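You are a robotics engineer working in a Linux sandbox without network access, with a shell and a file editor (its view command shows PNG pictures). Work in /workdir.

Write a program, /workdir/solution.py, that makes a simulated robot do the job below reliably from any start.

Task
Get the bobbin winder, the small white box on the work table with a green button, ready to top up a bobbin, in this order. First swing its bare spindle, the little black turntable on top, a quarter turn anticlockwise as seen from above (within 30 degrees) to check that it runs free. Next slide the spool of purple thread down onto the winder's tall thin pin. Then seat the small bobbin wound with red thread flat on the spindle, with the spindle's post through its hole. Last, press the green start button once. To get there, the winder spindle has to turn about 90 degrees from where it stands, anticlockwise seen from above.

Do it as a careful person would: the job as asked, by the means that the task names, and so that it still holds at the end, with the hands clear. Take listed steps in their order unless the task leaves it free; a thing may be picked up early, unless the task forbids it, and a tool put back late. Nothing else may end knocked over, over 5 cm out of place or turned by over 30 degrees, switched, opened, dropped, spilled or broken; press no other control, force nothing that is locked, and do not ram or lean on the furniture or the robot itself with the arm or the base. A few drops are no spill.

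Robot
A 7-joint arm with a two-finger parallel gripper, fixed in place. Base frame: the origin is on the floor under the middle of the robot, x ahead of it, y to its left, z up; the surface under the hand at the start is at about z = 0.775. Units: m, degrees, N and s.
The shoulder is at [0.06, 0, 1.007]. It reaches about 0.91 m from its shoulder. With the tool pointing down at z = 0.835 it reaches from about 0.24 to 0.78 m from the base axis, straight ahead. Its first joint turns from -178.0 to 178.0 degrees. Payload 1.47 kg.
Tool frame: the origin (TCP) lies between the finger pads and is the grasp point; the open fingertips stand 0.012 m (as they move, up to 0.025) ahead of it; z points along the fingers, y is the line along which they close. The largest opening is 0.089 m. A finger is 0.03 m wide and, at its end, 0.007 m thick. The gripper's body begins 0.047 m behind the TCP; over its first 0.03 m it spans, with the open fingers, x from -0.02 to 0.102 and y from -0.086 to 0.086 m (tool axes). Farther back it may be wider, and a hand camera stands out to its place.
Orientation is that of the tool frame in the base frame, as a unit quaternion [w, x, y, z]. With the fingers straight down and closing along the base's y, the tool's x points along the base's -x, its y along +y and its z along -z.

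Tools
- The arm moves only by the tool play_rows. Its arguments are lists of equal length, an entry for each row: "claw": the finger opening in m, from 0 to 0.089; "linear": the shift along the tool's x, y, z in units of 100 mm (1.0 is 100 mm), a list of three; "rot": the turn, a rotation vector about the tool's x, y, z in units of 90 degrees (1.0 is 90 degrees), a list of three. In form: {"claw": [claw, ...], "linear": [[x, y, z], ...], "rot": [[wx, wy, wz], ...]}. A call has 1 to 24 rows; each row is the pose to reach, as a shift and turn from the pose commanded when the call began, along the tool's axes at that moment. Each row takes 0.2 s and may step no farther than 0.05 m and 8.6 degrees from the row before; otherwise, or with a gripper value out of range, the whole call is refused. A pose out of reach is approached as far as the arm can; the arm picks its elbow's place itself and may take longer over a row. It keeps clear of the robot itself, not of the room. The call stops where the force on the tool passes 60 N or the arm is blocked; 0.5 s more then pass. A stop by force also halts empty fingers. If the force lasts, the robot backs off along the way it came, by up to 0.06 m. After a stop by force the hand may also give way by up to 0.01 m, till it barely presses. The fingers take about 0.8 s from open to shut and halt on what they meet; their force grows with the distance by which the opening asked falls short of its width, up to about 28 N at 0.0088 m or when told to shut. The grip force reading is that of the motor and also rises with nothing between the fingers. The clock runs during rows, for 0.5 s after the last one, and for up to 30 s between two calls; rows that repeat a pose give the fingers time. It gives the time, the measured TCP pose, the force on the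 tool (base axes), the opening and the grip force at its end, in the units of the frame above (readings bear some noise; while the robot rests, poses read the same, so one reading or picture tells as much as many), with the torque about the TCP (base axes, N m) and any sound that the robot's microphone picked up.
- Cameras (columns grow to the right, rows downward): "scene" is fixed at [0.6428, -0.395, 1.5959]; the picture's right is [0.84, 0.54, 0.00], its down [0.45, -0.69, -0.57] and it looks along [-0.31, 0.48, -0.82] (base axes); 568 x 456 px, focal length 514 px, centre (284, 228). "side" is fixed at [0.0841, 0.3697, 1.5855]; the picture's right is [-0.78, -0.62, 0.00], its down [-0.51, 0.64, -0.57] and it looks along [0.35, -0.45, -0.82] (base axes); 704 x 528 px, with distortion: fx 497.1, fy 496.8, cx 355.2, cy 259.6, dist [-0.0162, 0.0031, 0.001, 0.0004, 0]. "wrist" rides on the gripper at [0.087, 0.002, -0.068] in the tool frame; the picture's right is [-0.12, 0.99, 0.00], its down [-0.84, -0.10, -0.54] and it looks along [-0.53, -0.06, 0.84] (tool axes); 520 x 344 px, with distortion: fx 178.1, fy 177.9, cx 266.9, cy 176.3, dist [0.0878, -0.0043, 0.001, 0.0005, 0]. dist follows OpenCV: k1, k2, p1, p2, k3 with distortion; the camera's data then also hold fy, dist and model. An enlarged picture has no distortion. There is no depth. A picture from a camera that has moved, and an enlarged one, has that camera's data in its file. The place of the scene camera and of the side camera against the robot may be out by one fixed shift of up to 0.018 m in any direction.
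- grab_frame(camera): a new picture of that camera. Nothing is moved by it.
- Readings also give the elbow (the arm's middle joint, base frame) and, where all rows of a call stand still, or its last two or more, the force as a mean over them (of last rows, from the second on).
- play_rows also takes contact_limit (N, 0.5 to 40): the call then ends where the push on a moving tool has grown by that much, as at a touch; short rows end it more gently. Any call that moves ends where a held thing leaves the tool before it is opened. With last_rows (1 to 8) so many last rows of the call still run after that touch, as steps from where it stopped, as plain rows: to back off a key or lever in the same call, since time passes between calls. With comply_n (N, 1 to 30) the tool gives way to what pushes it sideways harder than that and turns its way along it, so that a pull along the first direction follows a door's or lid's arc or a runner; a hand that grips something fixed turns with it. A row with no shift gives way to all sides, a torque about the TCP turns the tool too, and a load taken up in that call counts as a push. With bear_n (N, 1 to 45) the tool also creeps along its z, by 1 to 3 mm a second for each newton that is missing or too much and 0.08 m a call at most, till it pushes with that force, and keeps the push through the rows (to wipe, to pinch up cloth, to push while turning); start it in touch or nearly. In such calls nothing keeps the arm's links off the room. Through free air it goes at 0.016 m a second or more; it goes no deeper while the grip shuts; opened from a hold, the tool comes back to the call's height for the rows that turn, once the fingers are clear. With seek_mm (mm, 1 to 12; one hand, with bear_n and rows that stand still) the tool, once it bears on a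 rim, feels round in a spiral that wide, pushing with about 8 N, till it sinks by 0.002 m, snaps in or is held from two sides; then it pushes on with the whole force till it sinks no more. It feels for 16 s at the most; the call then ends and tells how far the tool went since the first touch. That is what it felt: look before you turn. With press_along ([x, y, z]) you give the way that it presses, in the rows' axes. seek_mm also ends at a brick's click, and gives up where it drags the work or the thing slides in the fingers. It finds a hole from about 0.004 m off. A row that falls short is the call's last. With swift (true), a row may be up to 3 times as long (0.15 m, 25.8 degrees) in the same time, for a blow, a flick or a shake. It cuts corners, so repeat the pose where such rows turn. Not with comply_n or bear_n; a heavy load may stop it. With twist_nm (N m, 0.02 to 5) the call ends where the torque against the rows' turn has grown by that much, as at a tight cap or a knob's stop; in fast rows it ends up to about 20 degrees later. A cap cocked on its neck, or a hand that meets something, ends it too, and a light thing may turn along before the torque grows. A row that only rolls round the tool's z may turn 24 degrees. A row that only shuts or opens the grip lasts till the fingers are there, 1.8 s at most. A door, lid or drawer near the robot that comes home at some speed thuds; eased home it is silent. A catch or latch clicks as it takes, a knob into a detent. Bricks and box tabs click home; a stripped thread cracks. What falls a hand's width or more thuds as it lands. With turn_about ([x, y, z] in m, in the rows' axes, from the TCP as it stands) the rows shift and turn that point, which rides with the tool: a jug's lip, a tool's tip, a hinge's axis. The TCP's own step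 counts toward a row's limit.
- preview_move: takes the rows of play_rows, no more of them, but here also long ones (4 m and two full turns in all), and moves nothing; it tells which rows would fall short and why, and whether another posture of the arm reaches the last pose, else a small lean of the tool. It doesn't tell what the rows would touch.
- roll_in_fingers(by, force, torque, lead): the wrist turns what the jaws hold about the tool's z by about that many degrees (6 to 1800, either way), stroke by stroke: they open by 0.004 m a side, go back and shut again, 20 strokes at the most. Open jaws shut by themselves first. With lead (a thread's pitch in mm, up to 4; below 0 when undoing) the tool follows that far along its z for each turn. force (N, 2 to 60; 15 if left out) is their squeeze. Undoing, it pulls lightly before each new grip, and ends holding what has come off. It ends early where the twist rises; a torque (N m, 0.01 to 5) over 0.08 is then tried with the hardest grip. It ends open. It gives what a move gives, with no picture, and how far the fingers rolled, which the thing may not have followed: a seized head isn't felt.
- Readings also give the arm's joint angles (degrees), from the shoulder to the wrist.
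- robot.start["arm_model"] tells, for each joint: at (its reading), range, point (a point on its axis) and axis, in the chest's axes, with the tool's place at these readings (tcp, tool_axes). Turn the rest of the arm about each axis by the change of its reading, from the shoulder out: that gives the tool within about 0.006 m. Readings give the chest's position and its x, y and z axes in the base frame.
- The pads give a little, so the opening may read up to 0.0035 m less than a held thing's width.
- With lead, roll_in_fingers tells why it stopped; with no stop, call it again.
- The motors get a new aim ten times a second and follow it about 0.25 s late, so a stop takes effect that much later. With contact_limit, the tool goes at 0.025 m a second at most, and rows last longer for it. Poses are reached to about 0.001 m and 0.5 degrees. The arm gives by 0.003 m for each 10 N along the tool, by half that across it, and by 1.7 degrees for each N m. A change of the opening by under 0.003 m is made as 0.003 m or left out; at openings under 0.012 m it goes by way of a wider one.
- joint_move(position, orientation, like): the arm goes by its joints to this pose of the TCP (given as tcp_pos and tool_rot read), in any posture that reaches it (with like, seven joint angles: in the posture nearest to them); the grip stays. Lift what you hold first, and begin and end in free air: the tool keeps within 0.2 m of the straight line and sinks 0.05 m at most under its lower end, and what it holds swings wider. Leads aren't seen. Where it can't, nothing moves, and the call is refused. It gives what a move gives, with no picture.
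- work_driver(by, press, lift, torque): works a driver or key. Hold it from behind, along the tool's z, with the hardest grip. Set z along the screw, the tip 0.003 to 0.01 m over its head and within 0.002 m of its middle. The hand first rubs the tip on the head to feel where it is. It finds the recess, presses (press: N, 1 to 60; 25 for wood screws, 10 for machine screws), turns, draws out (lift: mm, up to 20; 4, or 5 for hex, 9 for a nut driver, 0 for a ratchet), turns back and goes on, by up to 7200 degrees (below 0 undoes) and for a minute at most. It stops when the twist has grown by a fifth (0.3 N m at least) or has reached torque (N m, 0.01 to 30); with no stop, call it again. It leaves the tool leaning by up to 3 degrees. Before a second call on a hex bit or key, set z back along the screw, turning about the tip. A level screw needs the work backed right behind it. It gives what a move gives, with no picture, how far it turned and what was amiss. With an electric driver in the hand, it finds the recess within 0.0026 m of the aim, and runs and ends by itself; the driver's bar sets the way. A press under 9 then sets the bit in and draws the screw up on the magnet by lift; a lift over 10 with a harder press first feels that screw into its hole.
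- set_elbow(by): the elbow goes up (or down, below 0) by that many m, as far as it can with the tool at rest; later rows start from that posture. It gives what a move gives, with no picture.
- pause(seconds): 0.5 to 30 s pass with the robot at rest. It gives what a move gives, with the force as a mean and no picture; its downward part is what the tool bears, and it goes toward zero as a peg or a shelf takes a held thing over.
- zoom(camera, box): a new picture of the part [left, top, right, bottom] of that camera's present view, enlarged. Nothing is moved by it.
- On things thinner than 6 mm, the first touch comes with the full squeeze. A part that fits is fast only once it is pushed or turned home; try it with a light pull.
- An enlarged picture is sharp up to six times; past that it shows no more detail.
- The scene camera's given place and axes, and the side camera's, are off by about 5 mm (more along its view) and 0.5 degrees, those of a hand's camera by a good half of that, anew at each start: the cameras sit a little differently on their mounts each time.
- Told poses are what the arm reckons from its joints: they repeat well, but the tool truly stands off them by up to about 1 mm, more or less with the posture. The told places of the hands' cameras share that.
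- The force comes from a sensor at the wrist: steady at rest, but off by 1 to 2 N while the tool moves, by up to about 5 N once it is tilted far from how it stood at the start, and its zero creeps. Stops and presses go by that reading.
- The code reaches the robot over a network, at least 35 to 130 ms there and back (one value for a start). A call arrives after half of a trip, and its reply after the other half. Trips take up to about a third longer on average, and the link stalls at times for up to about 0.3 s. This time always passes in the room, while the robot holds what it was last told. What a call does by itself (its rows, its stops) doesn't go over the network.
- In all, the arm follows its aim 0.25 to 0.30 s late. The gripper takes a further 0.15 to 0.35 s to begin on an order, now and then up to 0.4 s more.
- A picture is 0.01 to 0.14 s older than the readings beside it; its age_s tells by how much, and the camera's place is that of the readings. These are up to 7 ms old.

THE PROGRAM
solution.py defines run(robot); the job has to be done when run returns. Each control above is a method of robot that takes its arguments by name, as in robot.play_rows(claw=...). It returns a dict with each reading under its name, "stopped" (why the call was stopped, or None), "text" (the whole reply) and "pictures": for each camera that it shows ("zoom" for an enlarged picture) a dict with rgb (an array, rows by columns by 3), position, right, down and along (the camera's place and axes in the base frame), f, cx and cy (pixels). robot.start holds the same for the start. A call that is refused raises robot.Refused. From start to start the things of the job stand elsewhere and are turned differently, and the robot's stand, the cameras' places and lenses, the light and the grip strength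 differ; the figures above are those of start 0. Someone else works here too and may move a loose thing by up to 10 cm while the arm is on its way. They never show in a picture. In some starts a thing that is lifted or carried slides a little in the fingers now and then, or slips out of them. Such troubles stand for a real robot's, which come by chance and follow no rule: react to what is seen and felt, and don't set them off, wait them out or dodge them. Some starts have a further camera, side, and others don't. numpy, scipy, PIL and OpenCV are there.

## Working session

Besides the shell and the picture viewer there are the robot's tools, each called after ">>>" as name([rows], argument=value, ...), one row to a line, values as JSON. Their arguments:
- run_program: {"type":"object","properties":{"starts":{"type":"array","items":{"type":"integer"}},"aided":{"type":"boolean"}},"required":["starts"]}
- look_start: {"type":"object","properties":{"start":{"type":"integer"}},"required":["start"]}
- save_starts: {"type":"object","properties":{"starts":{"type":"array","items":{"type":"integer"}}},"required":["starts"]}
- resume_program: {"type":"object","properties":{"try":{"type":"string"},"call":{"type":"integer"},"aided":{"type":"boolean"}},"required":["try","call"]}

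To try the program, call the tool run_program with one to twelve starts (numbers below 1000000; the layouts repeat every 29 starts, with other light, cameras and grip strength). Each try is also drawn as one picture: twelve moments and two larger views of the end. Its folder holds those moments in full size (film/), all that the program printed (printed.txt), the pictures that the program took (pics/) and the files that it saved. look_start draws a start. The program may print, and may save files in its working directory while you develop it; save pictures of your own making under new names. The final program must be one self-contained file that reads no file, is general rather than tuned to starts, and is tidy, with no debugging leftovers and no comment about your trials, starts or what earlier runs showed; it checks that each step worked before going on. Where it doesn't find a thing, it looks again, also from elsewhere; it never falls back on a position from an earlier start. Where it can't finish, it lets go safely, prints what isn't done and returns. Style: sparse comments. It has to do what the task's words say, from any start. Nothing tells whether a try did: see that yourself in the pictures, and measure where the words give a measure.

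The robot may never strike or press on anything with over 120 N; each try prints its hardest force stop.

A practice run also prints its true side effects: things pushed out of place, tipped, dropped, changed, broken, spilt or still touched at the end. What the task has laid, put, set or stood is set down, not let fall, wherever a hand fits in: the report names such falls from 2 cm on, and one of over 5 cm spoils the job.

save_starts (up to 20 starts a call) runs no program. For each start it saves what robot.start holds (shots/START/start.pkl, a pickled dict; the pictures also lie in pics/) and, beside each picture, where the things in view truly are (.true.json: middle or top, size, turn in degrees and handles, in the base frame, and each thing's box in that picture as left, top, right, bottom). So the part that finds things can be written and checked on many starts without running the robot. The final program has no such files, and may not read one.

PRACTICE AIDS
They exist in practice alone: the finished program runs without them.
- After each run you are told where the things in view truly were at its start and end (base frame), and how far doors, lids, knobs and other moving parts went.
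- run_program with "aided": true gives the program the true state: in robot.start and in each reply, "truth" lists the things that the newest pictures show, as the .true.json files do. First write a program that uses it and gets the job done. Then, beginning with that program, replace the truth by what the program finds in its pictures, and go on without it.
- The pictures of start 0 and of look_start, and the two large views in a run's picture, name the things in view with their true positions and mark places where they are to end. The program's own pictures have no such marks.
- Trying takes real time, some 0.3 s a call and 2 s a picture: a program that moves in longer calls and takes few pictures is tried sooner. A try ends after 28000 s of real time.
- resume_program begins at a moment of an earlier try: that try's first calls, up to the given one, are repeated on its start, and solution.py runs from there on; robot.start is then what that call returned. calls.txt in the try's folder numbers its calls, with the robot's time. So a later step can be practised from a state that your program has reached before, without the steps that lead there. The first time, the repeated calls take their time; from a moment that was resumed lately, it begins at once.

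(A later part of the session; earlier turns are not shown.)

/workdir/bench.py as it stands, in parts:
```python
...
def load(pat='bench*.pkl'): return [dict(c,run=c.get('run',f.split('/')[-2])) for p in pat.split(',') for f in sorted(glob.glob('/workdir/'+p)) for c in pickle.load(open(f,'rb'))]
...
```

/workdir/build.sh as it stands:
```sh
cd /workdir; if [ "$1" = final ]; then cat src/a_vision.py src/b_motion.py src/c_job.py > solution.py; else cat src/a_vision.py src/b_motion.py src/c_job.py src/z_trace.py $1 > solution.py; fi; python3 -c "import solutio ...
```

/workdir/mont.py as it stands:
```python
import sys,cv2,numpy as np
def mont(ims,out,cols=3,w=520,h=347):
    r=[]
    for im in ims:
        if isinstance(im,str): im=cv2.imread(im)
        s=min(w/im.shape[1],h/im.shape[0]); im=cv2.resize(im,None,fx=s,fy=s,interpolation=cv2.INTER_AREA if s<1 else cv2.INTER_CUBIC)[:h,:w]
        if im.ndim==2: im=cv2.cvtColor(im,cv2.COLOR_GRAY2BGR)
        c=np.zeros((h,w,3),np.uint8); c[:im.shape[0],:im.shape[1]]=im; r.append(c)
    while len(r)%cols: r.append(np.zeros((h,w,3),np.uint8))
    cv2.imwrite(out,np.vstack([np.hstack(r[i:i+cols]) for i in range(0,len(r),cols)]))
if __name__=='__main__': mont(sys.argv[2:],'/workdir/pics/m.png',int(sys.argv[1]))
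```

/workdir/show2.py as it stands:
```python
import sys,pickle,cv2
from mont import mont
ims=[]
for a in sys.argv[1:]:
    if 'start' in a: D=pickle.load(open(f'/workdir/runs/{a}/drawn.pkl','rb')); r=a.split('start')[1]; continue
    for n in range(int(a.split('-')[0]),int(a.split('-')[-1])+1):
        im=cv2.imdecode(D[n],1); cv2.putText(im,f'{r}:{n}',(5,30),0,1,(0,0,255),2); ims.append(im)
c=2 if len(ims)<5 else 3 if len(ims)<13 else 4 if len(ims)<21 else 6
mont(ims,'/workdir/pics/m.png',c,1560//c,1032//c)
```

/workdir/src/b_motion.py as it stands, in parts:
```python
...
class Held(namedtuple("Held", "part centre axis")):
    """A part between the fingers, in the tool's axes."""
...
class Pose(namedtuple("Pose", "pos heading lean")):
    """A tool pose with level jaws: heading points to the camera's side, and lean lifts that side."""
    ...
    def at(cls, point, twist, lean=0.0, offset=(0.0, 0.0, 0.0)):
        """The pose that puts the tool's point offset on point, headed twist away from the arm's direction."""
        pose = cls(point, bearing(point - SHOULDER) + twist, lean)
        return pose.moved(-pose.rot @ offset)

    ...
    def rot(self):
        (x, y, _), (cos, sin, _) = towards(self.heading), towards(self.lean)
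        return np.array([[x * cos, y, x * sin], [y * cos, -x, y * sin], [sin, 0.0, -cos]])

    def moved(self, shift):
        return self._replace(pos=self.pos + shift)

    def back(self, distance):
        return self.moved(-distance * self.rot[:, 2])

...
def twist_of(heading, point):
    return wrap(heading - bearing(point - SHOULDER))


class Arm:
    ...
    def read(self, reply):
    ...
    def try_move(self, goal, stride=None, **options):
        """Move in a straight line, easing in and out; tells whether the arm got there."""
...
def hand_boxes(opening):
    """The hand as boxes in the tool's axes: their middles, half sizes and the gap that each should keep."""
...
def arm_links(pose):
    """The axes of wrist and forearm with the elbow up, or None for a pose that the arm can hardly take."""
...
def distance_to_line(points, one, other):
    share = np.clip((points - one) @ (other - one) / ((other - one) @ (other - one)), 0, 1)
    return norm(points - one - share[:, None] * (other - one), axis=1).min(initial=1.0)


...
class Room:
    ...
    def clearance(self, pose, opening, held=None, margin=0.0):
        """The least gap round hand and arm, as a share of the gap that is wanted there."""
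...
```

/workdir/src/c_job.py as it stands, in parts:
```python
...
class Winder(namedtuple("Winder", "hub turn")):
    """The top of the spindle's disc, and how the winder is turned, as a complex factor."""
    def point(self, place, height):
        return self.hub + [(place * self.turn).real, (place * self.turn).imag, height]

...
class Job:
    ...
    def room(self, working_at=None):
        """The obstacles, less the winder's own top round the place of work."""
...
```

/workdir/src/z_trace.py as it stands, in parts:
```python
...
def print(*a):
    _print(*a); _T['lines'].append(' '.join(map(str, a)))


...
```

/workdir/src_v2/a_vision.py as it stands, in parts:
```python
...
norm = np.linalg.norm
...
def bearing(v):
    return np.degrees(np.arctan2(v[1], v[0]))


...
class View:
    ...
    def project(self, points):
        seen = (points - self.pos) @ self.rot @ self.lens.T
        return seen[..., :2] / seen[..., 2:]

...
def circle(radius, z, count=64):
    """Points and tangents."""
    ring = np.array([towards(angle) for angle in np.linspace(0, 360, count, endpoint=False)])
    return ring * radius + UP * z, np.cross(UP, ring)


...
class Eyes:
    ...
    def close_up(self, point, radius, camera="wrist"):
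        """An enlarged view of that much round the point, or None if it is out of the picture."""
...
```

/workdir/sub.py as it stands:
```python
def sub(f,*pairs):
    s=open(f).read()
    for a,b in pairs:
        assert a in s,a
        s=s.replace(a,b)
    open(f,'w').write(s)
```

View /workdir/pics/m.png

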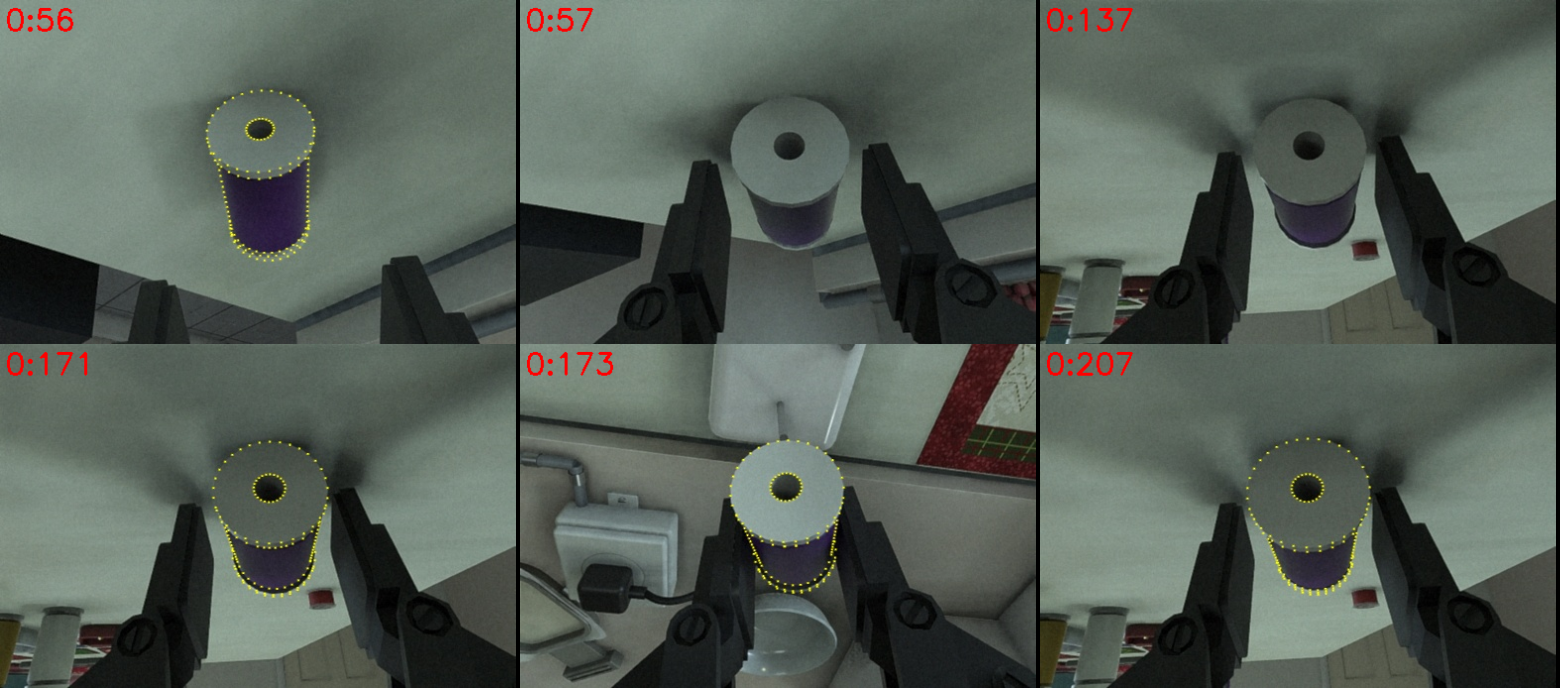

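View /workdir/runs/014_start0/film.png

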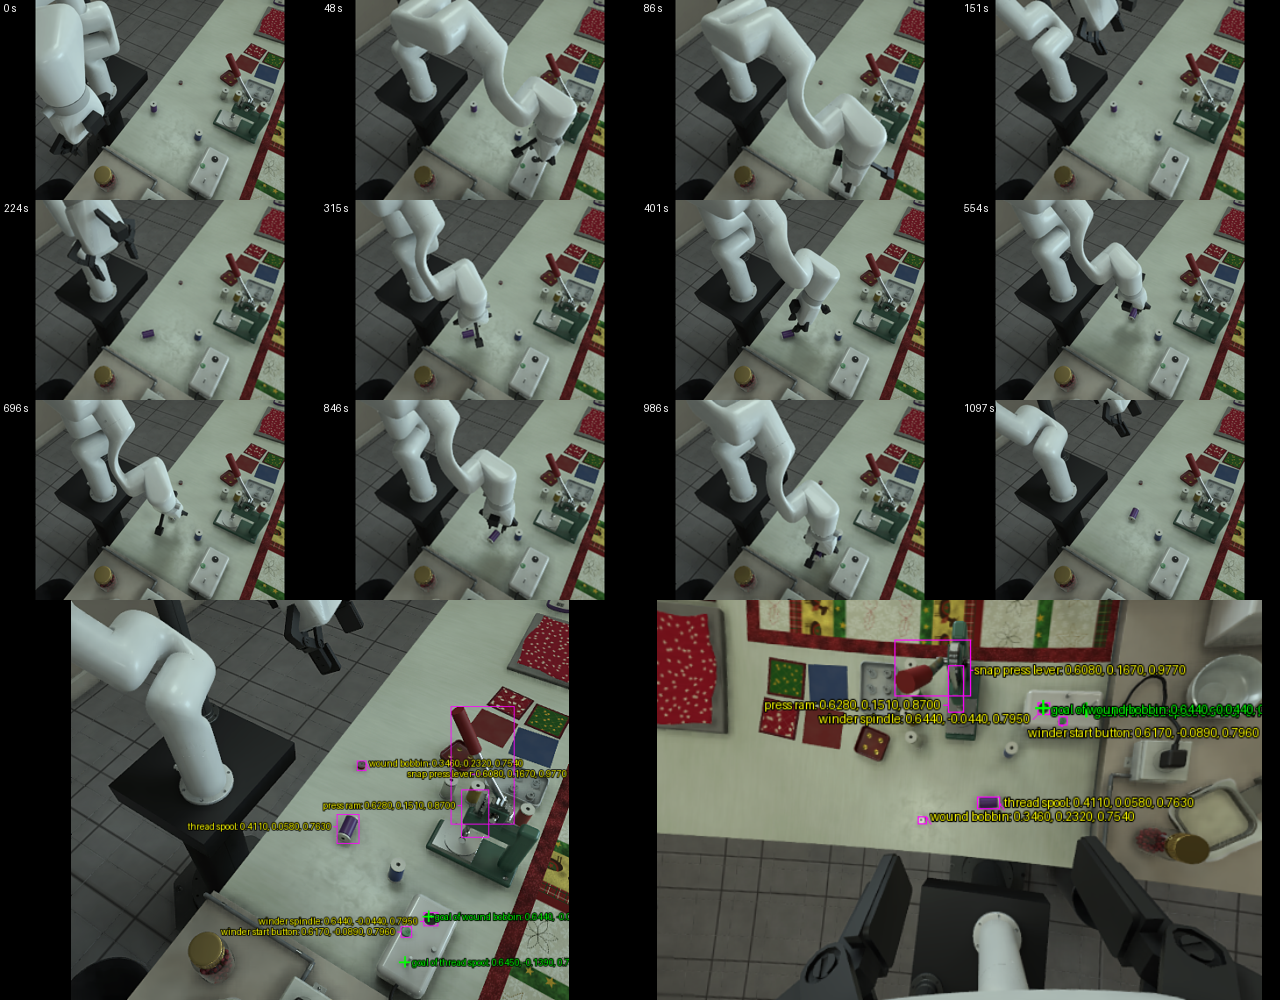

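```bash
cd /workdir && grep -n "go_to_best\|route\|!" runs/014_start0/trace.txt | awk -F' ' '$2>=395 && $2<=420' | cut -c1-220; echo; n=$(grep -n "forearm" runs/014_start11/trace.txt | head -1 | cut -d: -f1); sed -n "$((n-30)),$((n+14))p" runs/014_start11/trace.txt | cut -c1-220
```

```text
265: 399   - go_to_best list88 = Opt(4.45 Pose([413.5  34.7 836.4] h-81 l-24.0) w44) clear 1.29 j[ 12  -4 -18 146  29  49  53] t755.8 
273: 405     - route Pose([409.2  61.8 809.1] h-81 l-24.4) [Pose([527.6 -38.6 968.2] h107 l0.0), Pose([ 646.  -138.9  923.7] h107 l0.0)] 0.3s
274: 410    - go_to_best list84 = Opt(0.05 Pose([ 646.  -138.9  923.7] h107 l0.0) w40) clear 7.86 j[   2   29  -20   87   11   66 -127] t783.4 
285: 412    - route Pose([ 645.  -139.1  922.7] h107 l0.3) [Pose([572.9 -50.8 922.7] h107 l0.3), Pose([463.4 -41.1 801.3] h86 l0.3)] 0.2s
286: 415   - go_to_best list315 = Opt(2.90 Pose([463.4 -41.1 801.3] h86 l0.3) w44) clear 2.56 j[ 13   6 -19 142   4  33 -94] t791.2 
288: 416    ! play_rows stopped in row 9: the force on the tool changed by as much as was asked; the commanded pose now lies on the row's line, as far along as the tool got None [0.4651, -0.0409, 0.7865] [-0.4, -0.1, 0.5

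 101   < inspect  = Fix(purple [240.2 575.8 765.7] tilt 0.2 m0.66 #39 err[ 1.2 -0.2 -0.3])  (3s)
 101  < find  = Fix(purple [240.2 575.8 765.7] tilt 0.2 m0.66 #39 err[ 1.2 -0.2 -0.3])  (22s)
 101  > pick_up Fix(purple [240.2 575.8 765.7] tilt 0.2 m0.66 #39 err[ 1.2 -0.2 -0.3]) 144.3
 104    . 0.0 [246.3 582.3 854.6] [ 0.2 -0.3 -0.2] 0.0444 
 104   - go_to_best list4410 = Opt(0.14 Pose([246.8 581.9 854.2] h223 l0.0) w44) clear 0.63 j[  47   38   33   89  -23   60 -137] t167.2 (4s)
 105   - locate #40 purple [240.2 575.8 765.7] 0.008 = Fix(purple [241.8 578.8 759.7] tilt -2.3 m0.48 #40 err[ 2.8  2.8 -6.3])  
Trying to slide the spool onto the pin: the purple spool is no longer where it was.
 105 > recover 
 106 > put_on purple 1
 106  > find purple [246.4 582.3 854.6] 144.3
 108   - locate #42 purple [183.5 623.5 766.3] 0.02 = None  (2s)
 110   - locate #44 purple [260.8 564.2 766.3] 0.02 = Fix(purple [250.9 568.9 766. ] tilt 0.2 m0.69 #44 err[11.9 -7.1 -0. ])  
 110   > survey [250.8 568.9 766. ]
 110     - route Pose([246.4 582.3 854.6] h223 l-0.3) [Pose([146.5 628.3 959.3] h223 l-0.3), Pose([ 200.1  434.8 1195.2] h73 l32.0)] 0.5s
 115     . 0.0 [ 199.5  434.8 1195.7] [-0.3 -0.4 -0.6] 0.0888 
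 116    - go_to_best [Opt(0.00 Pose([ 200.1  434.8 1195.2] h73 l32.0) w89)] = Opt(0.00 Pose([ 200.1  434.8 1195.2] h73 l32.0) w89) clear 22.92 j[ 43 -29  21 117  17  59 -12] t189.7 
 131   < survey  = #46  (21s)
 131   > inspect purple [250.8 568.9 766. ] 144.3
 131     - route Pose([ 261.8  415.5 1195.3] h72 l31.9) [Pose([172.7 492.8 959.3] h146 l0.0), Pose([209.1 596.6 876. ] h146 l0.0)] 0.2s
 133     . 0.0 [ 261.7  415.8 1195.3] [-0.4 -0.4 -0.5] 0.0396 
 135    - go_to_best list84 = Opt(0.77 Pose([209.1 596.6 876. ] h146 l0.0) w40) clear 2.13 j[ 61  34  20  86 -12  61 -63] t228.9 
 136    - locate #55 purple [250.8 568.9 766. ] 0.04 = Fix(purple [240.5 575.6 765.6] tilt 0.1 m0.69 #55 err[ 1.5 -0.4 -0.4])  
 137    - locate #56 purple [240.5 575.6 765.6] 0.008 = Fix(purple [240.3 575.6 765.8] tilt 0.2 m0.67 #56 err[ 1.3 -0.4 -0.2])  
 137   < inspect  = Fix(purple [240.3 575.6 765.8] tilt 0.2 m0.67 #56 err[ 1.3 -0.4 -0.2])  (3s)
 137  < find  = Fix(purple [240.3 575.6 765.8] tilt 0.2 m0.67 #56 err[ 1.3 -0.4 -0.2])  (28s)
 137  > pick_up Fix(purple [240.3 575.6 765.8] tilt 0.2 m0.67 #56 err[ 1.3 -0.4 -0.2]) 144.3
 140    . 0.0 [247.1 581.6 854.2] [ 0.3 -0.3 -0.1] 0.0449 
 140   - go_to_best list4410 = Opt(0.14 Pose([246.9 581.7 854.3] h223 l0.0) w44) clear 0.63 j[  47   38   33   89  -23   60 -136] t240.6 (3s)
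 141   - locate #57 purple [240.3 575.6 765.8] 0.008 = Fix(purple [239.8 576.3 765.8] tilt 0.1 m0.62 #57 err[ 0.8  0.3 -0.2])  
 142   - settle [246.4 582.4 789.3] [ 0.  0. 65.] 0.0006 = None [0.38, 0.23, -0.49] 
 143   ! play_rows stopped in row 4: the arm was blocked (forearm on something outside); the commanded pose is now the measured one None [0.2425, 0.5895, 0.8494] [0.2, -0.2, -0.2]
Trying to slide the spool onto the pin: the arm did not get there (stopped in row 4: the arm was blocked (forearm on something outside); the commanded pose is now the measured one).
 143 > recover 
 145 > put_on purple 2
 145  > find purple [239.9 587.3 914.1] 244.3
 147   - locate #59 purple [238.  586.8 766.3] 0.02 = None  (2s)
 148   - locate #60 purple [182.9 623.9 766.3] 0.02 = None  
 150   - locate #62 purple [261.1 564.1 766.3] 0.02 = Fix(purple [250.1 569.4 764.9] tilt 0.2 m0.75 #62 err[11.1 -6.6 -1.1])  
 150   > survey [250.  569.4 764.9]
 150     - route Pose([239.9 587.3 914.1] h222 l-3.2) [Pose([139.9 633.1 959.3] h222 l-3.2), Pose([ 199.5  435.1 1195.2] h73 l32.0)] 0.5s
 155     . 0.0 [ 199.3  435.7 1195.2] [-0.2 -0.5 -0.5] 0.0888 
 156    - go_to_best [Opt(0.00 Pose([ 199.5  435.1 1195.2] h73 l32.0) w89)] = Opt(0.00 Pose([ 199.5  435.1 1195.2] h73 l32.0) w89) clear 22.92 j[ 44 -28  21 117  16  59 -12] t271.2 
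 171   < survey  = #64  (22s)
 171   > inspect purple [250.  569.4 764.9] 244.3
 171     - route Pose([ 261.4  415.4 1194.5] h73 l32.0) [Pose([212.6 536.3 959.3] h222 l0.0), Pose([212.6 536.3 874.9] h222 l0.0)] 0.2s
```

View /workdir/runs/014_start11/film.png

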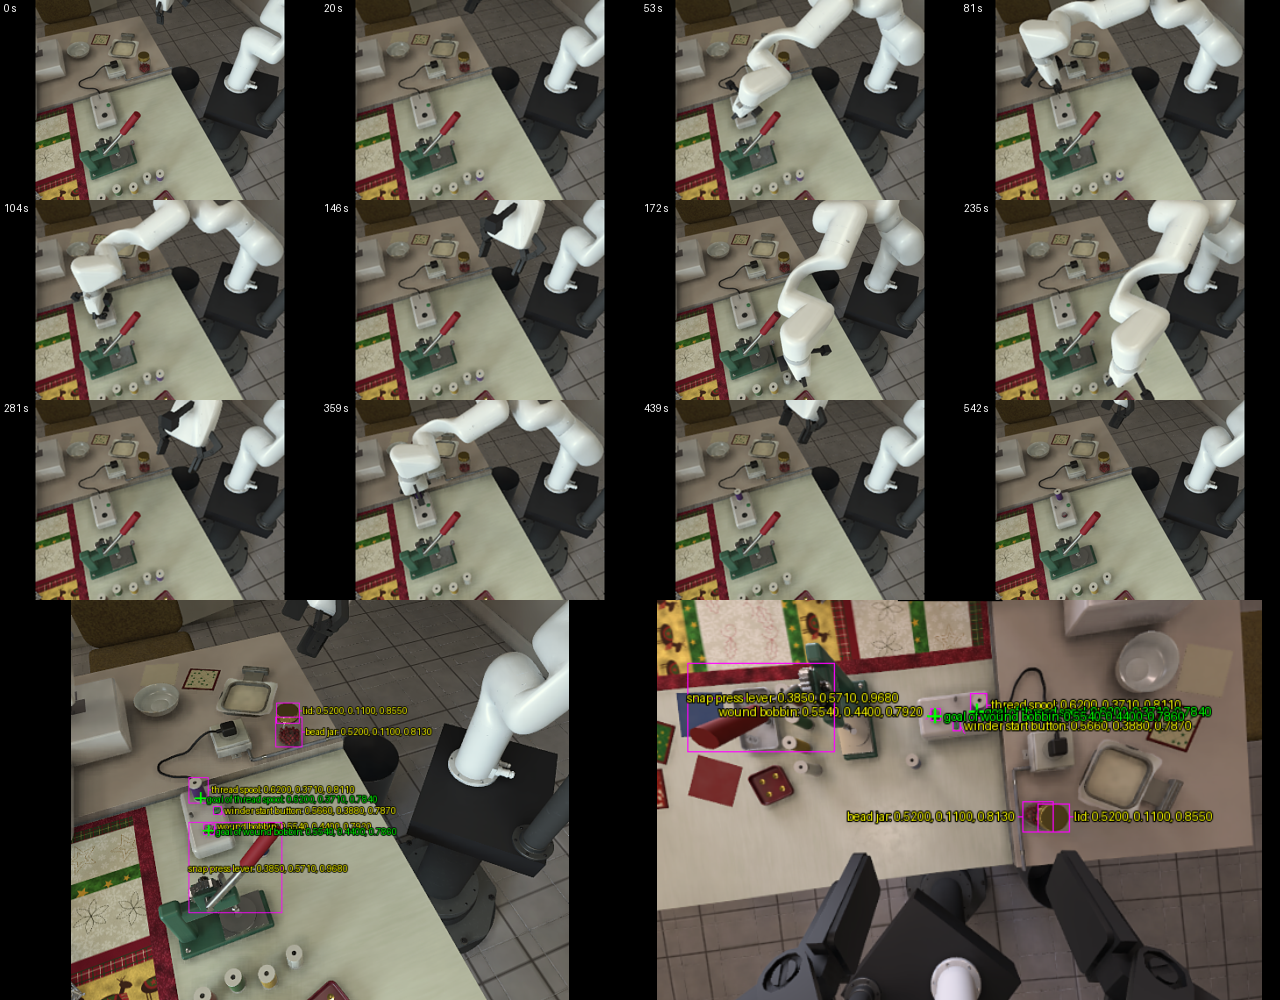

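```bash
cd /workdir && cat > t10.py <<'E'
import pickle,sys,numpy as np,types
from scipy.spatial.transform import Rotation as R
np.set_printoptions(suppress=True,precision=1,linewidth=200)
S=types.ModuleType('S'); exec(''.join(open(f'/workdir/src/{f}.py').read() for f in('a_vision','b_motion','c_job')),S.__dict__)
L=pickle.load(open('runs/014_start11/log.pkl','rb'))
st=[l for l in L if l[0]=='start'][0][1]; M=st['arm_model']; print(M)
def fk(q):
    J=M['joints'] if 'joints' in M else M
    P=[np.array(j['point'],float) for j in J]; A=[np.array(j['axis'],float) for j in J]
    for i,j in enumerate(J):
        r=R.from_rotvec(A[i]*np.radians(q[i]-j['at']))
        for k in range(i+1,7): P[k]=P[i]+r.apply(P[k]-P[i]); A[k]=r.apply(A[k])
    return np.array(P)+st['chest position'],np.array(A)
cl=[l for l in L if l[0]=='cloud']
pts=[c for c in cl if c[1]<143][-1]; table=pts[3]; pts=pts[4]
tall=pts[pts[:,2]>table+.2]; print(len(tall)); print(tall[np.argsort(-tall[:,2])][:25]*1000)
for l in L:
    if l[0]=='arm' and l[1] in (135,140,142,143):
        d=l[2]; P,A=fk(d['joint angles']); print(l[1],d['joint angles'],d['elbow'],d['tcp_pos']); print(P*1000); print(A.round(2).tolist())
        a=S.Arm.__new__(S.Arm); a.held=None; a.read(d); print('model',np.array(S.arm_links(a.pose))*1000)
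        print([S.distance_to_line(tall,*k) for k in S.arm_links(a.pose)], S.distance_to_line(tall,P[4],P[5]))
E
python3 t10.py
```

```text
{'at': [62.73, -27.0, -53.84, 122.89, -22.22, 74.96, -161.68], 'range': [[-175.0, 175.0], [-116.0, 118.0], [-175.0, 175.0], [-3.0, 181.0], [-175.0, 175.0], [-95.0, 178.0], [-175.0, 175.0]], 'point': [[0.06, 0.0, 0.0], [0.06, 0.0, 0.0], [-0.001, -0.1182, 0.2611], [0.0494, -0.1131, 0.2751], [0.3905, -0.0323, 0.2557], [0.3905, -0.0323, 0.2557], [0.4628, -0.0085, 0.1588]], 'axis': [[0.0, 0.0, 1.0], [-0.8888, 0.4582, 0.0], [-0.2081, -0.4036, 0.891], [-0.1947, 0.9098, 0.3666], [0.9179, 0.3008, -0.2588], [-0.311, 0.9504, 0.0014], [0.0002, 0.0015, -1.0]], 'slides': [False, False, False, False, False, False, False], 'tcp': [0.4628, -0.0083, 0.009], 'tool_axes': [[-1.0, 0.0035, -0.0002], [0.0035, 1.0, 0.0015], [0.0002, 0.0015, -1.0]]}
79
[[ 331.4  525.1 1078. ]
 [ 329.7  528.6 1075. ]
 [ 331.6  528.6 1073.7]
 [ 329.3  531.5 1072.6]
 [ 334.   520.9 1070.9]
 [ 329.2  534.1 1069.5]
 [ 327.5  513.5 1069.4]
 [ 330.2  534.8 1068.7]
 [ 330.7  519.6 1062. ]
 [ 322.7  534.8 1062. ]
 [ 340.5  531.  1062. ]
 [ 326.7  520.3 1061.9]
 [ 325.7  533.8 1061.8]
 [ 342.   529.2 1060.7]
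 [ 341.8  534.6 1060.5]
 [ 342.2  534.1 1059.8]
 [ 336.7  542.5 1050. ]
 [ 345.3  533.2 1049.9]
 [ 345.8  537.  1049.9]
 [ 333.6  525.7 1049.7]
 [ 326.3  536.5 1049.7]
 [ 337.5  546.1 1047.1]
 [ 344.8  546.3 1043.4]
 [ 354.2  543.1 1038.4]
 [ 340.   547.6 1037.9]]Traceback (most recent call last):
  File "/workdir/t10.py", line 19, in <module>
    d=l[2]; P,A=fk(d['joint angles']); print(l[1],d['joint angles'],d['elbow'],d['tcp_pos']); print(P*1000); print(A.round(2).tolist())
                ~~^^^^^^^^^^^^^^^^^^^
  File "/workdir/t10.py", line 9, in fk
    P=[np.array(j['point'],float) for j in J]; A=[np.array(j['axis'],float) for j in J]
                ~^^^^^^^^^
TypeError: string indices must be integers, not 'str'
```

```bash
cd /workdir && python3 - <<'E'
from sub import sub
sub('t10.py',("""    J=M['joints'] if 'joints' in M else M
    P=[np.array(j['point'],float) for j in J]; A=[np.array(j['axis'],float) for j in J]
    for i,j in enumerate(J):
        r=R.from_rotvec(A[i]*np.radians(q[i]-j['at']))""","""    P=np.array(M['point']); A=np.array(M['axis'])
    for i in range(7):
        r=R.from_rotvec(A[i]*np.radians(q[i]-M['at'][i]))"""),("; print(M)",""),("; print(tall[np.argsort(-tall[:,2])][:25]*1000)",""))
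E
python3 t10.py; sed -n '/^ 171/,/^ 200/p' runs/014_start11/trace.txt | grep "go_to_best" | cut -c1-200
```

```text
79
135 [60.7, 34.4, 19.8, 86.5, -12.4, 61.3, -63.3] [0.1451, 0.189, 1.2211] [0.2093, 0.5968, 0.8763]
[[  60.1    0.1 1006.9]
 [  60.1    0.1 1006.9]
 [ 141.1  144.5 1248.7]
 [ 145.5  188.8 1220.7]
 [ 201.2  521.2 1122.6]
 [ 201.2  521.2 1122.6]
 [ 209.9  596.8 1025.7]]
[[0.0, 0.0, 1.0], [-0.87, 0.49, 0.0], [0.28, 0.49, 0.83], [-0.96, 0.22, 0.19], [0.1, 0.87, -0.48], [-0.99, 0.12, 0.0], [-0.0, 0.0, -1.0]]
model [[[ 229.8  513.2 1123.2]
  [ 152.3  532.7 1123.3]]

 [[ 191.   522.9 1123.3]
  [ 127.6  269.8 1271.3]]]
[np.float64(0.1114570418630937), np.float64(0.14567576347168076)] nan
140 [46.6, 38.2, 33.3, 88.7, -23.1, 60.1, -136.3] [0.1868, 0.1761, 1.2099] [0.2471, 0.5816, 0.8542]
[[  60.1    0.1 1006.9]
 [  60.1    0.1 1006.9]
 [ 184.6  131.8 1237.2]
 [ 187.3  176.7 1209.9]
 [ 241.5  506.  1100.9]
 [ 241.5  506.  1100.9]
 [ 246.9  581.8 1003.9]]
[[0.0, 0.0, 1.0], [-0.73, 0.69, 0.0], [0.42, 0.45, 0.79], [-0.9, 0.26, 0.34], [0.06, 0.86, -0.5], [-1.0, 0.07, -0.0], [0.0, -0.0, -1.0]]
model [[[ 262.   497.1 1101.2]
  [ 185.9  521.6 1101.3]]

 [[ 223.9  509.4 1101.2]
  [ 146.8  269.7 1264.3]]]
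[np.float64(0.07459161873684864), np.float64(0.1083904253394045)] nan
142 [46.7, 38.2, 33.3, 88.6, -23.1, 60.2, -136.2] [0.187, 0.1771, 1.2103] [0.246, 0.5823, 0.8548]
[[  60.1    0.1 1006.9]
 [  60.1    0.1 1006.9]
 [ 184.3  132.  1237.2]
 [ 187.   176.9 1209.9]
 [ 240.8  506.4 1101.5]
 [ 240.8  506.4 1101.5]
 [ 246.3  582.2 1004.5]]
[[0.0, 0.0, 1.0], [-0.73, 0.69, 0.0], [0.42, 0.45, 0.79], [-0.9, 0.26, 0.34], [0.06, 0.87, -0.5], [-1.0, 0.07, -0.0], [0.0, -0.0, -1.0]]
model [[[ 261.1  497.8 1101.8]
  [ 184.9  522.2 1101.9]]

 [[ 223.   510.  1101.8]
  [ 146.2  269.9 1264.4]]]
[np.float64(0.07550532587031429), np.float64(0.10945249000663104)] nan
143 [46.8, 37.7, 33.2, 91.2, -25.0, 55.4, -134.4] [0.1851, 0.176, 1.212] [0.2425, 0.5895, 0.8494]
[[  60.1    0.1 1006.9]
 [  60.1    0.1 1006.9]
 [ 182.7  130.8 1238.7]
 [ 185.6  175.8 1211.8]
 [ 233.7  502.1 1091.4]
 [ 233.7  502.1 1091.4]
 [ 239.1  582.5  998.2]]
[[0.0, 0.0, 1.0], [-0.73, 0.68, 0.0], [0.42, 0.45, 0.79], [-0.91, 0.26, 0.33], [0.05, 0.85, -0.53], [-1.0, 0.04, -0.03], [0.03, 0.05, -1.0]]
model [[[ 250.9  496.7 1093.7]
  [ 173.9  518.2 1091.5]]

 [[ 212.4  507.5 1092.6]
  [ 141.5  271.2 1263.3]]]
[np.float64(0.0820286504653851), np.float64(0.1174999169803625)] nan
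 176    - go_to_best list84 = Opt(1.00 Pose([212.6 536.3 874.9] h222 l0.0) w40) clear 1.84 j[  57   23   19  104   -9   55 -141] t314.1 
 181   - go_to_best list4410 = Opt(-0.13 Pose([228.4 565.6 842.6] h223 l-12.0) w44) clear 2.26 j[  61   26   15  108  -21   39 -133] t320.3 
 190    - go_to_best list84 = Opt(0.06 Pose([620.8 370.7 914.8] h138 l0.0) w40) clear 6.90 j[  34   45   -1   60    1   75 -106] t341.7 
 194   - go_to_best list21 = Opt(0.00 Pose([619.1 372.7 889.6] h139 l-12.3) w44) clear 3.30 j[ 41  43  -6  69  -9  66 -98] t344.9 <string>:638: RuntimeWarning: invalid value encountered in divide
```

```bash
cd /workdir && ls runs/014_start11/film runs/014_start11/pics | head -40; python3 show2.py 014_start11 40 57 41 42 43 58 61
```

```text
runs/014_start11/film:
00_0s.png
01_20s.png
02_53s.png
03_81s.png
04_104s.png
05_146s.png
06_172s.png
07_235s.png
08_281s.png
09_359s.png
10_439s.png
11_542s.png

runs/014_start11/pics:
000_scene.json
000_scene.png
000_side.json
000_side.png
000_wrist.json
000_wrist.png
002_scene.json
002_scene.png
003_zoom.json
003_zoom.png
009_wrist.json
009_wrist.png
010_zoom.json
010_zoom.png
013_wrist.json
013_wrist.png
014_zoom.json
014_zoom.png
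016_wrist.json
016_wrist.png
017_zoom.json
017_zoom.png
019_wrist.json
019_wrist.png
020_zoom.json
```

View /workdir/pics/m.png

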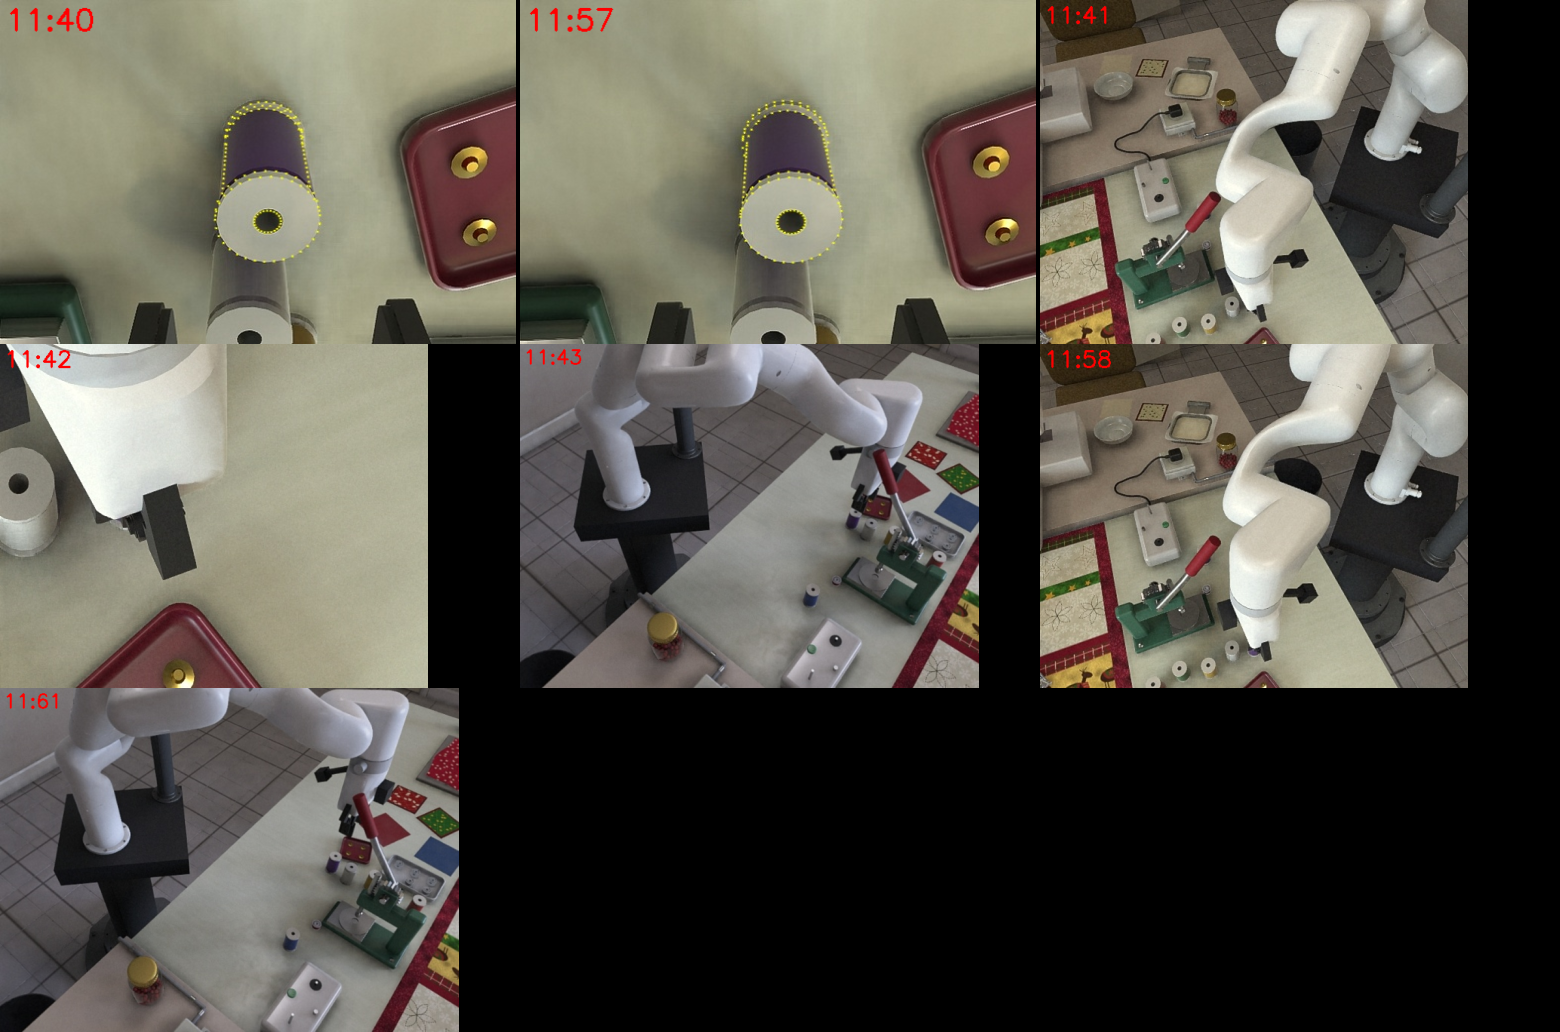

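```bash
cd /workdir && cat > t11.py <<'E'
import pickle,sys,numpy as np,types,glob,re
np.set_printoptions(suppress=True,precision=1,linewidth=200)
S=types.ModuleType('S'); exec(''.join(open(f'/workdir/src/{f}.py').read() for f in('a_vision','b_motion','c_job')),S.__dict__)
for r in sorted(glob.glob('runs/01[234]_*')):
    L=pickle.load(open(r+'/log.pkl','rb')); cl=[l for l in L if l[0]=='cloud'][1]
    m=re.findall(r"see_winder.*True \[(.*)\] ([\d.]+) ([-\d.]+) pin",open(r+'/trace.txt').read())[-1]
    J=S.Job.__new__(S.Job); J.table,J.points=cl[3],cl[4].astype(float); J.seated=[]; J.pin_place=S.PIN_PLACE
    J.winder=S.Winder(np.array(eval(m[0]))/1000,np.exp(1j*np.radians(float(m[2]))))
    tip=J.winder.point(S.PIN_PLACE,S.PIN_TOP); room=J.room(tip); print(r,round(np.linalg.norm(tip[:2]-[.06,0]),3))
    for lean,c in((66,[0,0,.0135]),(-35,[0,0,.022]),(-45,[0,0,.02])):
        h=S.Held(S.SPOOL,np.array(c),np.array([np.sin(np.radians(lean)),0,-np.cos(np.radians(lean))])); out=[]
        for tw in S.TWISTS:
            home=S.Pose.at(J.winder.point(S.PIN_PLACE,S.DECK),tw,h.lean,h.foot); ps=[home.moved(.0655*S.UP),home,home.back(.065)]
            out.append('  -' if any(S.arm_links(p) is None for p in ps) else '%3.0f'%(10*min(room.clearance(p,.044,h) for p in ps)))
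        print('   ',f'{lean:4d}',''.join(out))
E
python3 t11.py
```

```text
runs/012_start3 0.61
      66   -  -  -  --15-12  0  0  1  -  -  -  7  3  0  0  0  -  -  -  -
     -35  15 11  4  3  3 19  -  -  -  -  -  -  -  -  - 13 12 12  7  7 16
     -45  11  2  0  0  0  -  -  -  -  -  -  -  -  -  -  -  0  0  0  0  5
runs/012_start4 0.599
      66   -  -  -  --15 -6  0  0  2  -  -  -  4  1  0  0  0  -  -  -  -
     -35  21 11  3  2  4 12  -  -  -  -  -  -  -  -  - 16  7  6  6 10 16
     -45  10  3  0  0  0  1  -  -  -  -  -  -  -  -  -  3  0  0  0  2  9
runs/012_start5 0.593
      66   -  -  -  --17 -5  0  1  0  -  -  -  4  0  0  0  0  -  -  -  -
     -35  12  5  0  0  9  9  -  -  -  -  -  -  -  -  - 11 11 12 12 13 18
     -45   3  2  0  0  0  2  -  -  -  -  -  -  -  -  -  0  0  0  0  0 10
runs/012_start6 0.674
      66   -  -  -  -  - -2  0  0  3  -  -  -  4  0  0  0  -  -  -  -  -
     -35  18  7  5  3  9  -  -  -  -  -  -  -  -  -  -  - 13 12 13 16 25
     -45   4  0  0  0  -  -  -  -  -  -  -  -  -  -  -  -  -  0  0  4 15
runs/012_start7 0.616
      66   -  -  -  --14 -9  0  0  2  -  -  -  1  0  0  0  0  -  -  -  -
     -35   6  5  3  3  4 11  -  -  -  -  -  -  -  -  - 15 11 10 11 14 21
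     -45   7  0  0  0  0  -  -  -  -  -  -  -  -  -  -  -  0  0  0  1  8
runs/012_start8 0.603
      66   -  -  -  --17-10  0  1  0  -  -  -  3  1  0  0  0  -  -  -  -
     -35  15  9  4  4  5 11  -  -  -  -  -  -  -  -  - 11 10  9  9 11 13
     -45   4  1  0  0  0  3  -  -  -  -  -  -  -  -  -  1  0  0  0  0  9
runs/013_start12 0.67
      66   -  -  -  -  - -5  0  2  3  -  -  -  3  0  0  0  -  -  -  -  -
     -35  11  2  0  3  3  -  -  -  -  -  -  -  -  -  -  -  7  7  9 10 10
     -45   3  1  0  0  -  -  -  -  -  -  -  -  -  -  -  -  -  0  0  0  9
runs/013_start13 0.684
      66   -  -  -  -  - -8  0  0  0  -  -  -  5  0  0  0  -  -  -  -  -
     -35  12  3  3  3  -  -  -  -  -  -  -  -  -  -  -  -  - 11 11 12 23
     -45   0  0  0  0  -  -  -  -  -  -  -  -  -  -  -  -  -  0  0  0 13
runs/013_start14 0.683
      66   -  -  -  -  - -4  0  1  2  -  -  -  4  0  0  0  -  -  -  -  -
     -35  17  5  4  5  -  -  -  -  -  -  -  -  -  -  -  -  - 12 12 15 21
     -45   6  0  0  0  -  -  -  -  -  -  -  -  -  -  -  -  -  0  0  1 12
runs/013_start4 0.599
      66   -  -  -  --15 -6  0  1  0  -  -  -  6  0  0  0  0  -  -  -  -
     -35  20  9  4  4  6 10  -  -  -  -  -  -  -  -  - 16 12  8  8 13 15
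     -45   7  1  0  0  0  1  -  -  -  -  -  -  -  -  -  4  0  0  0  1  0
runs/013_start9 0.638
      66   -  -  -  --13 -0  0  4  8  -  -  -  0  0  0  0  0  -  -  -  -
     -35  14  7  4  5  6  -  -  -  -  -  -  -  -  -  -  - 11 11 14 21 19
     -45   9  0  0  0  1  -  -  -  -  -  -  -  -  -  -  -  0  0  0 12 11
runs/014_start0 0.602
      66   -  -  -  --14-10  0  0  0  -  -  -  0  0  0  0  0  -  -  -  -
     -35  16 14  0  0  1 11  -  -  -  -  -  -  -  -  - 11 10 13  6  6 18
     -45   0  1  0  0  0  1  -  -  -  -  -  -  -  -  -  0  0  1  0  0  9
runs/014_start1 0.613
      66   -  -  -  --13-13 -2  0  0  -  -  -  5  0  0  0  0  -  -  -  -
     -35  18  7  1  2  0 13  -  -  -  -  -  -  -  -  - 16 12 12 12 12 19
     -45   3  3  0  0  0  -  -  -  -  -  -  -  -  -  -  -  0  0  0  0 10
runs/014_start10 0.588
      66   -  -  -  --14 -7  0  0  5  -  -  -  2  0  0  0  0  -  -  -  -
     -35   -  2  0  2  3  7  -  -  -  -  -  -  -  -  - 15 15 16 15 15  -
     -45   8  0  0  0  0  0  -  -  -  -  -  -  -  -  -  1  0  1  0  1 12
runs/014_start11 0.672
      66   -  -  -  -  - -4  0  2  6  -  -  -  1  0  0  0  -  -  -  -  -
     -35  16 11  4  3  9  -  -  -  -  -  -  -  -  -  -  - 11 12 13 18 18
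     -45   7  4  0  0  -  -  -  -  -  -  -  -  -  -  -  -  -  0  0  3  3
runs/014_start2 0.671
      66   -  -  -  -  -  0  0  0  0  -  -  -  0  0  0  0  -  -  -  -  -
     -35  11  2  2  2  8  -  -  -  -  -  -  -  -  -  -  - 10 11 11 13 24
     -45   0  0  0  0  -  -  -  -  -  -  -  -  -  -  -  -  -  0  0  1 14
runs/014_start4 0.599
      66   -  -  -  --14 -7  0  0  2  -  -  -  5  0  0  0  0  -  -  -  -
     -35  13 10  0  0  2 10  -  -  -  -  -  -  -  -  - 15 11  8 10 11 12
     -45  10  3  0  0  0  0  -  -  -  -  -  -  -  -  -  1  1  0  0  1  4
```

```bash
cd /workdir && sed -i 's/for lean,c in(.*/for lean,c in((55,[0,0,.02]),(50,[0,0,.022]),(-35,[0,0,.022])):/' t11.py && python3 t11.py | grep -v " -35 "
```

```text
runs/012_start3 0.61
      55   -  -  -  - -1 -6  0 11 14  -  -  - 17 10 11 13 12  -  -  -  -
      50   -  -  -  -  5 -0  0 11 17  -  -  - 20 15 16 18 17  -  -  -  -
runs/012_start4 0.599
      55   -  -  -  - -2  0  0 13 16  -  -  - 17  9  7 10  9  -  -  -  -
      50   -  -  -  -  5  2  0 16 20  -  -  - 23 14 14 17 16  -  -  -  -
runs/012_start5 0.593
      55   -  -  -  - -6  0  0 13 13  -  -  - 12  6  9  8  4  -  -  -  -
      50   -  -  -  -  1  0  0 20 20  -  -  - 14 12 15 14 10  -  -  -  -
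runs/012_start6 0.674
      55   -  -  -  -  -  0  2 13 16  -  -  - 13 12 13 15  -  -  -  -  -
      50   -  -  -  -  -  0  0 20 22  -  -  - 17 17 20 20  -  -  -  -  -
runs/012_start7 0.616
      55   -  -  -  - -2 -4  0 12 17  -  -  - 13  9  8 11  9  -  -  -  -
      50   -  -  -  -  4  1  0 14 23  -  -  - 18 15 15 18 14  -  -  -  -
runs/012_start8 0.603
      55   -  -  -  - -3 -2  0 14 14  -  -  - 15  9  9 12 12  -  -  -  -
      50   -  -  -  -  4  2  0 15 21  -  -  - 20 15 15 19 17  -  -  -  -
runs/013_start12 0.67
      55   -  -  -  -  -  0  0 13 14  -  -  -  7  8  4  7  -  -  -  -  -
      50   -  -  -  -  -  0  0 18 19  -  -  - 10 14 11 14  -  -  -  -  -
runs/013_start13 0.684
      55   -  -  -  -  - -1  0 11 12  -  -  - 18  9 13 14  -  -  -  -  -
      50   -  -  -  -  -  0  0 17 19  -  -  - 18 14 18 19  -  -  -  -  -
runs/013_start14 0.683
      55   -  -  -  -  -  0  1 15 16  -  -  - 11 11 10 11  -  -  -  -  -
      50   -  -  -  -  -  0  0 21 23  -  -  - 15 16 18 17  -  -  -  -  -
runs/013_start4 0.599
      55   -  -  -  - -3 -0  0 14 14  -  -  - 15 11 10 12 12  -  -  -  -
      50   -  -  -  -  5  2  0 16 21  -  -  - 18 16 17 19 17  -  -  -  -
runs/013_start9 0.638
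      55   -  -  -  - -9  0  6 18 18  -  -  - 10 10  8 10  7  -  -  -  -
      50   -  -  -  - -2  0  5 24 22  -  -  - 17 14 15 17 14  -  -  -  -
runs/014_start0 0.602
      55   -  -  -  - -2 -5  0 12 11  -  -  - 10  3  6  7  5  -  -  -  -
      50   -  -  -  -  5 -0  0 13 18  -  -  - 20  7 12 13 10  -  -  -  -
runs/014_start1 0.613
      55   -  -  -  - -0 -7  0  7 12  -  -  - 20 12 11 14 13  -  -  -  -
      50   -  -  -  -  6 -2  0  9 19  -  -  - 25 15 17 21 18  -  -  -  -
runs/014_start10 0.588
      55   -  -  -  - -1 -0  0 14 18  -  -  -  2  3  3  4  8  -  -  -  -
      50   -  -  - 18  5  2  0 16 21  -  -  -  8 10 11  8 10 12  -  -  -
runs/014_start11 0.672
      55   -  -  -  -  -  0  0 16 20  -  -  - 15 10 12 15  -  -  -  -  -
      50   -  -  -  -  -  0  0 21 26  -  -  - 19 16 19 20  -  -  -  -  -
runs/014_start2 0.671
      55   -  -  -  -  -  0  6 12 13  -  -  -  5  8  6  8  -  -  -  -  -
      50   -  -  -  -  -  0  5 19 20  -  -  - 11 14 15 13  -  -  -  -  -
runs/014_start4 0.599
      55   -  -  -  - -2  0  0 11 15  -  -  - 16  5  6  9  7  -  -  -  -
      50   -  -  -  -  5  2  1 16 21  -  -  - 19 11 13 15 13  -  -  -  -
```

```bash
cd /workdir && cat > e3.py <<'E'


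def run(robot):
    job = Job(robot); arm = job.arm; ims = []
    sc = job.eyes.first['scene']
    p = np.array([0.42, -0.1, 1.2])
    for turn, lean in ((90, 0), (-90, 0), (0, 0), (90, -35)):
        h = bearing(sc.pos - p) + turn
        tw = twist_of(h, p)
        arm.try_move(Pose.at(p, tw, lean))
        v = job.eyes.close_up(arm.pos + arm.rot @ [0.06, 0, -0.07], 0.07, 'scene')
        im = np.clip(v.rgb[:, :, ::-1] * 2.0, 0, 255).astype(np.uint8).copy()
        m, hf, _ = hand_boxes(arm.width)
        for k in (0, 5):
            C = np.array(list(itertools.product((-1, 1), repeat=3)))
            U = v.project(arm.pos + (m[k] + C * hf[k]) @ arm.rot.T)
            for i, j in itertools.combinations(range(8), 2):
                if np.abs(C[i] - C[j]).sum() == 2: cv2.line(im, tuple(U[i].astype(int)), tuple(U[j].astype(int)), (0, 255, 255), 1)
        cv2.circle(im, tuple(v.project(arm.pos + arm.rot @ job.eyes.lens_place).astype(int)), 3, (0, 0, 255), -1)
        ims.append(im)
    cv2.imwrite('hand.png', np.vstack([np.hstack(ims[:2]), np.hstack(ims[2:])]))
E
bash build.sh e3.py
```

```text
1386 solution.py
```

>>> run_program(starts=[0], aided=true)

```text
start 0: the program ran to its end; ended at 30 s after 10 calls; force stops 0; side effects: none; picture: runs/015_start0/film.png
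truly, at the start (base frame, m): winder spindle middle [0.643, -0.044, 0.795], turned to -0.0 degrees (shut 0.0, open 360.0); thread spool middle [0.323, 0.036, 0.775], turned 49.0 degrees; winder spool pin top [0.645, -0.139, 0.793], turned -179.0 degrees; wound bobbin middle [0.346, 0.232, 0.754], turned -96.0 degrees; winder bobbin seat top [0.643, -0.044, 0.795], turned -179.0 degrees; winder start button middle [0.617, -0.09, 0.796], slid to -0.0 (shut 0.0, open 0.003); lid middle [0.364, -0.312, 0.864], turned 135.0 degrees; bead jar middle [0.364, -0.312, 0.822], turned 135.0 degrees; bobbin winder plug middle [0.538, -0.301, 0.813], turned 91.0 degrees; cream hoop middle [0.439, -0.446, 0.784], turned -54.0 degrees; bobbin winder cord middle [0.662, -0.266, 0.79]
truly, at the end (base frame, m): winder spindle middle [0.643, -0.044, 0.795], turned to -0.0 degrees (shut 0.0, open 360.0); thread spool middle [0.323, 0.036, 0.775], turned 49.0 degrees; winder spool pin top [0.645, -0.139, 0.793], turned -179.0 degrees; wound bobbin middle [0.346, 0.232, 0.754], turned -96.0 degrees; winder bobbin seat top [0.643, -0.044, 0.795], turned -179.0 degrees; winder start button middle [0.617, -0.09, 0.796], slid to -0.0 (shut 0.0, open 0.003); snap press lever middle [0.608, 0.167, 0.977], turned to -0.0 degrees (shut 0.0, open 50.0); lid middle [0.364, -0.312, 0.864], turned 135.0 degrees; bead jar middle [0.364, -0.312, 0.822], turned 135.0 degrees; bobbin winder plug middle [0.538, -0.301, 0.813], turned 91.0 degrees
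truly, parts that move: winder spindle turns from 0 (shut) to 360 (open) degrees: -0 at the start, -0 to -0 on the way, -0 at the end; winder start button slides from 0 (shut) to 3 (open) mm: -0 at the start, -0 to -0 on the way, -0 at the end; snap press lever turns from 0 (shut) to 50 (open) degrees: -0 at the start, -0 to -0 on the way, -0 at the end
```

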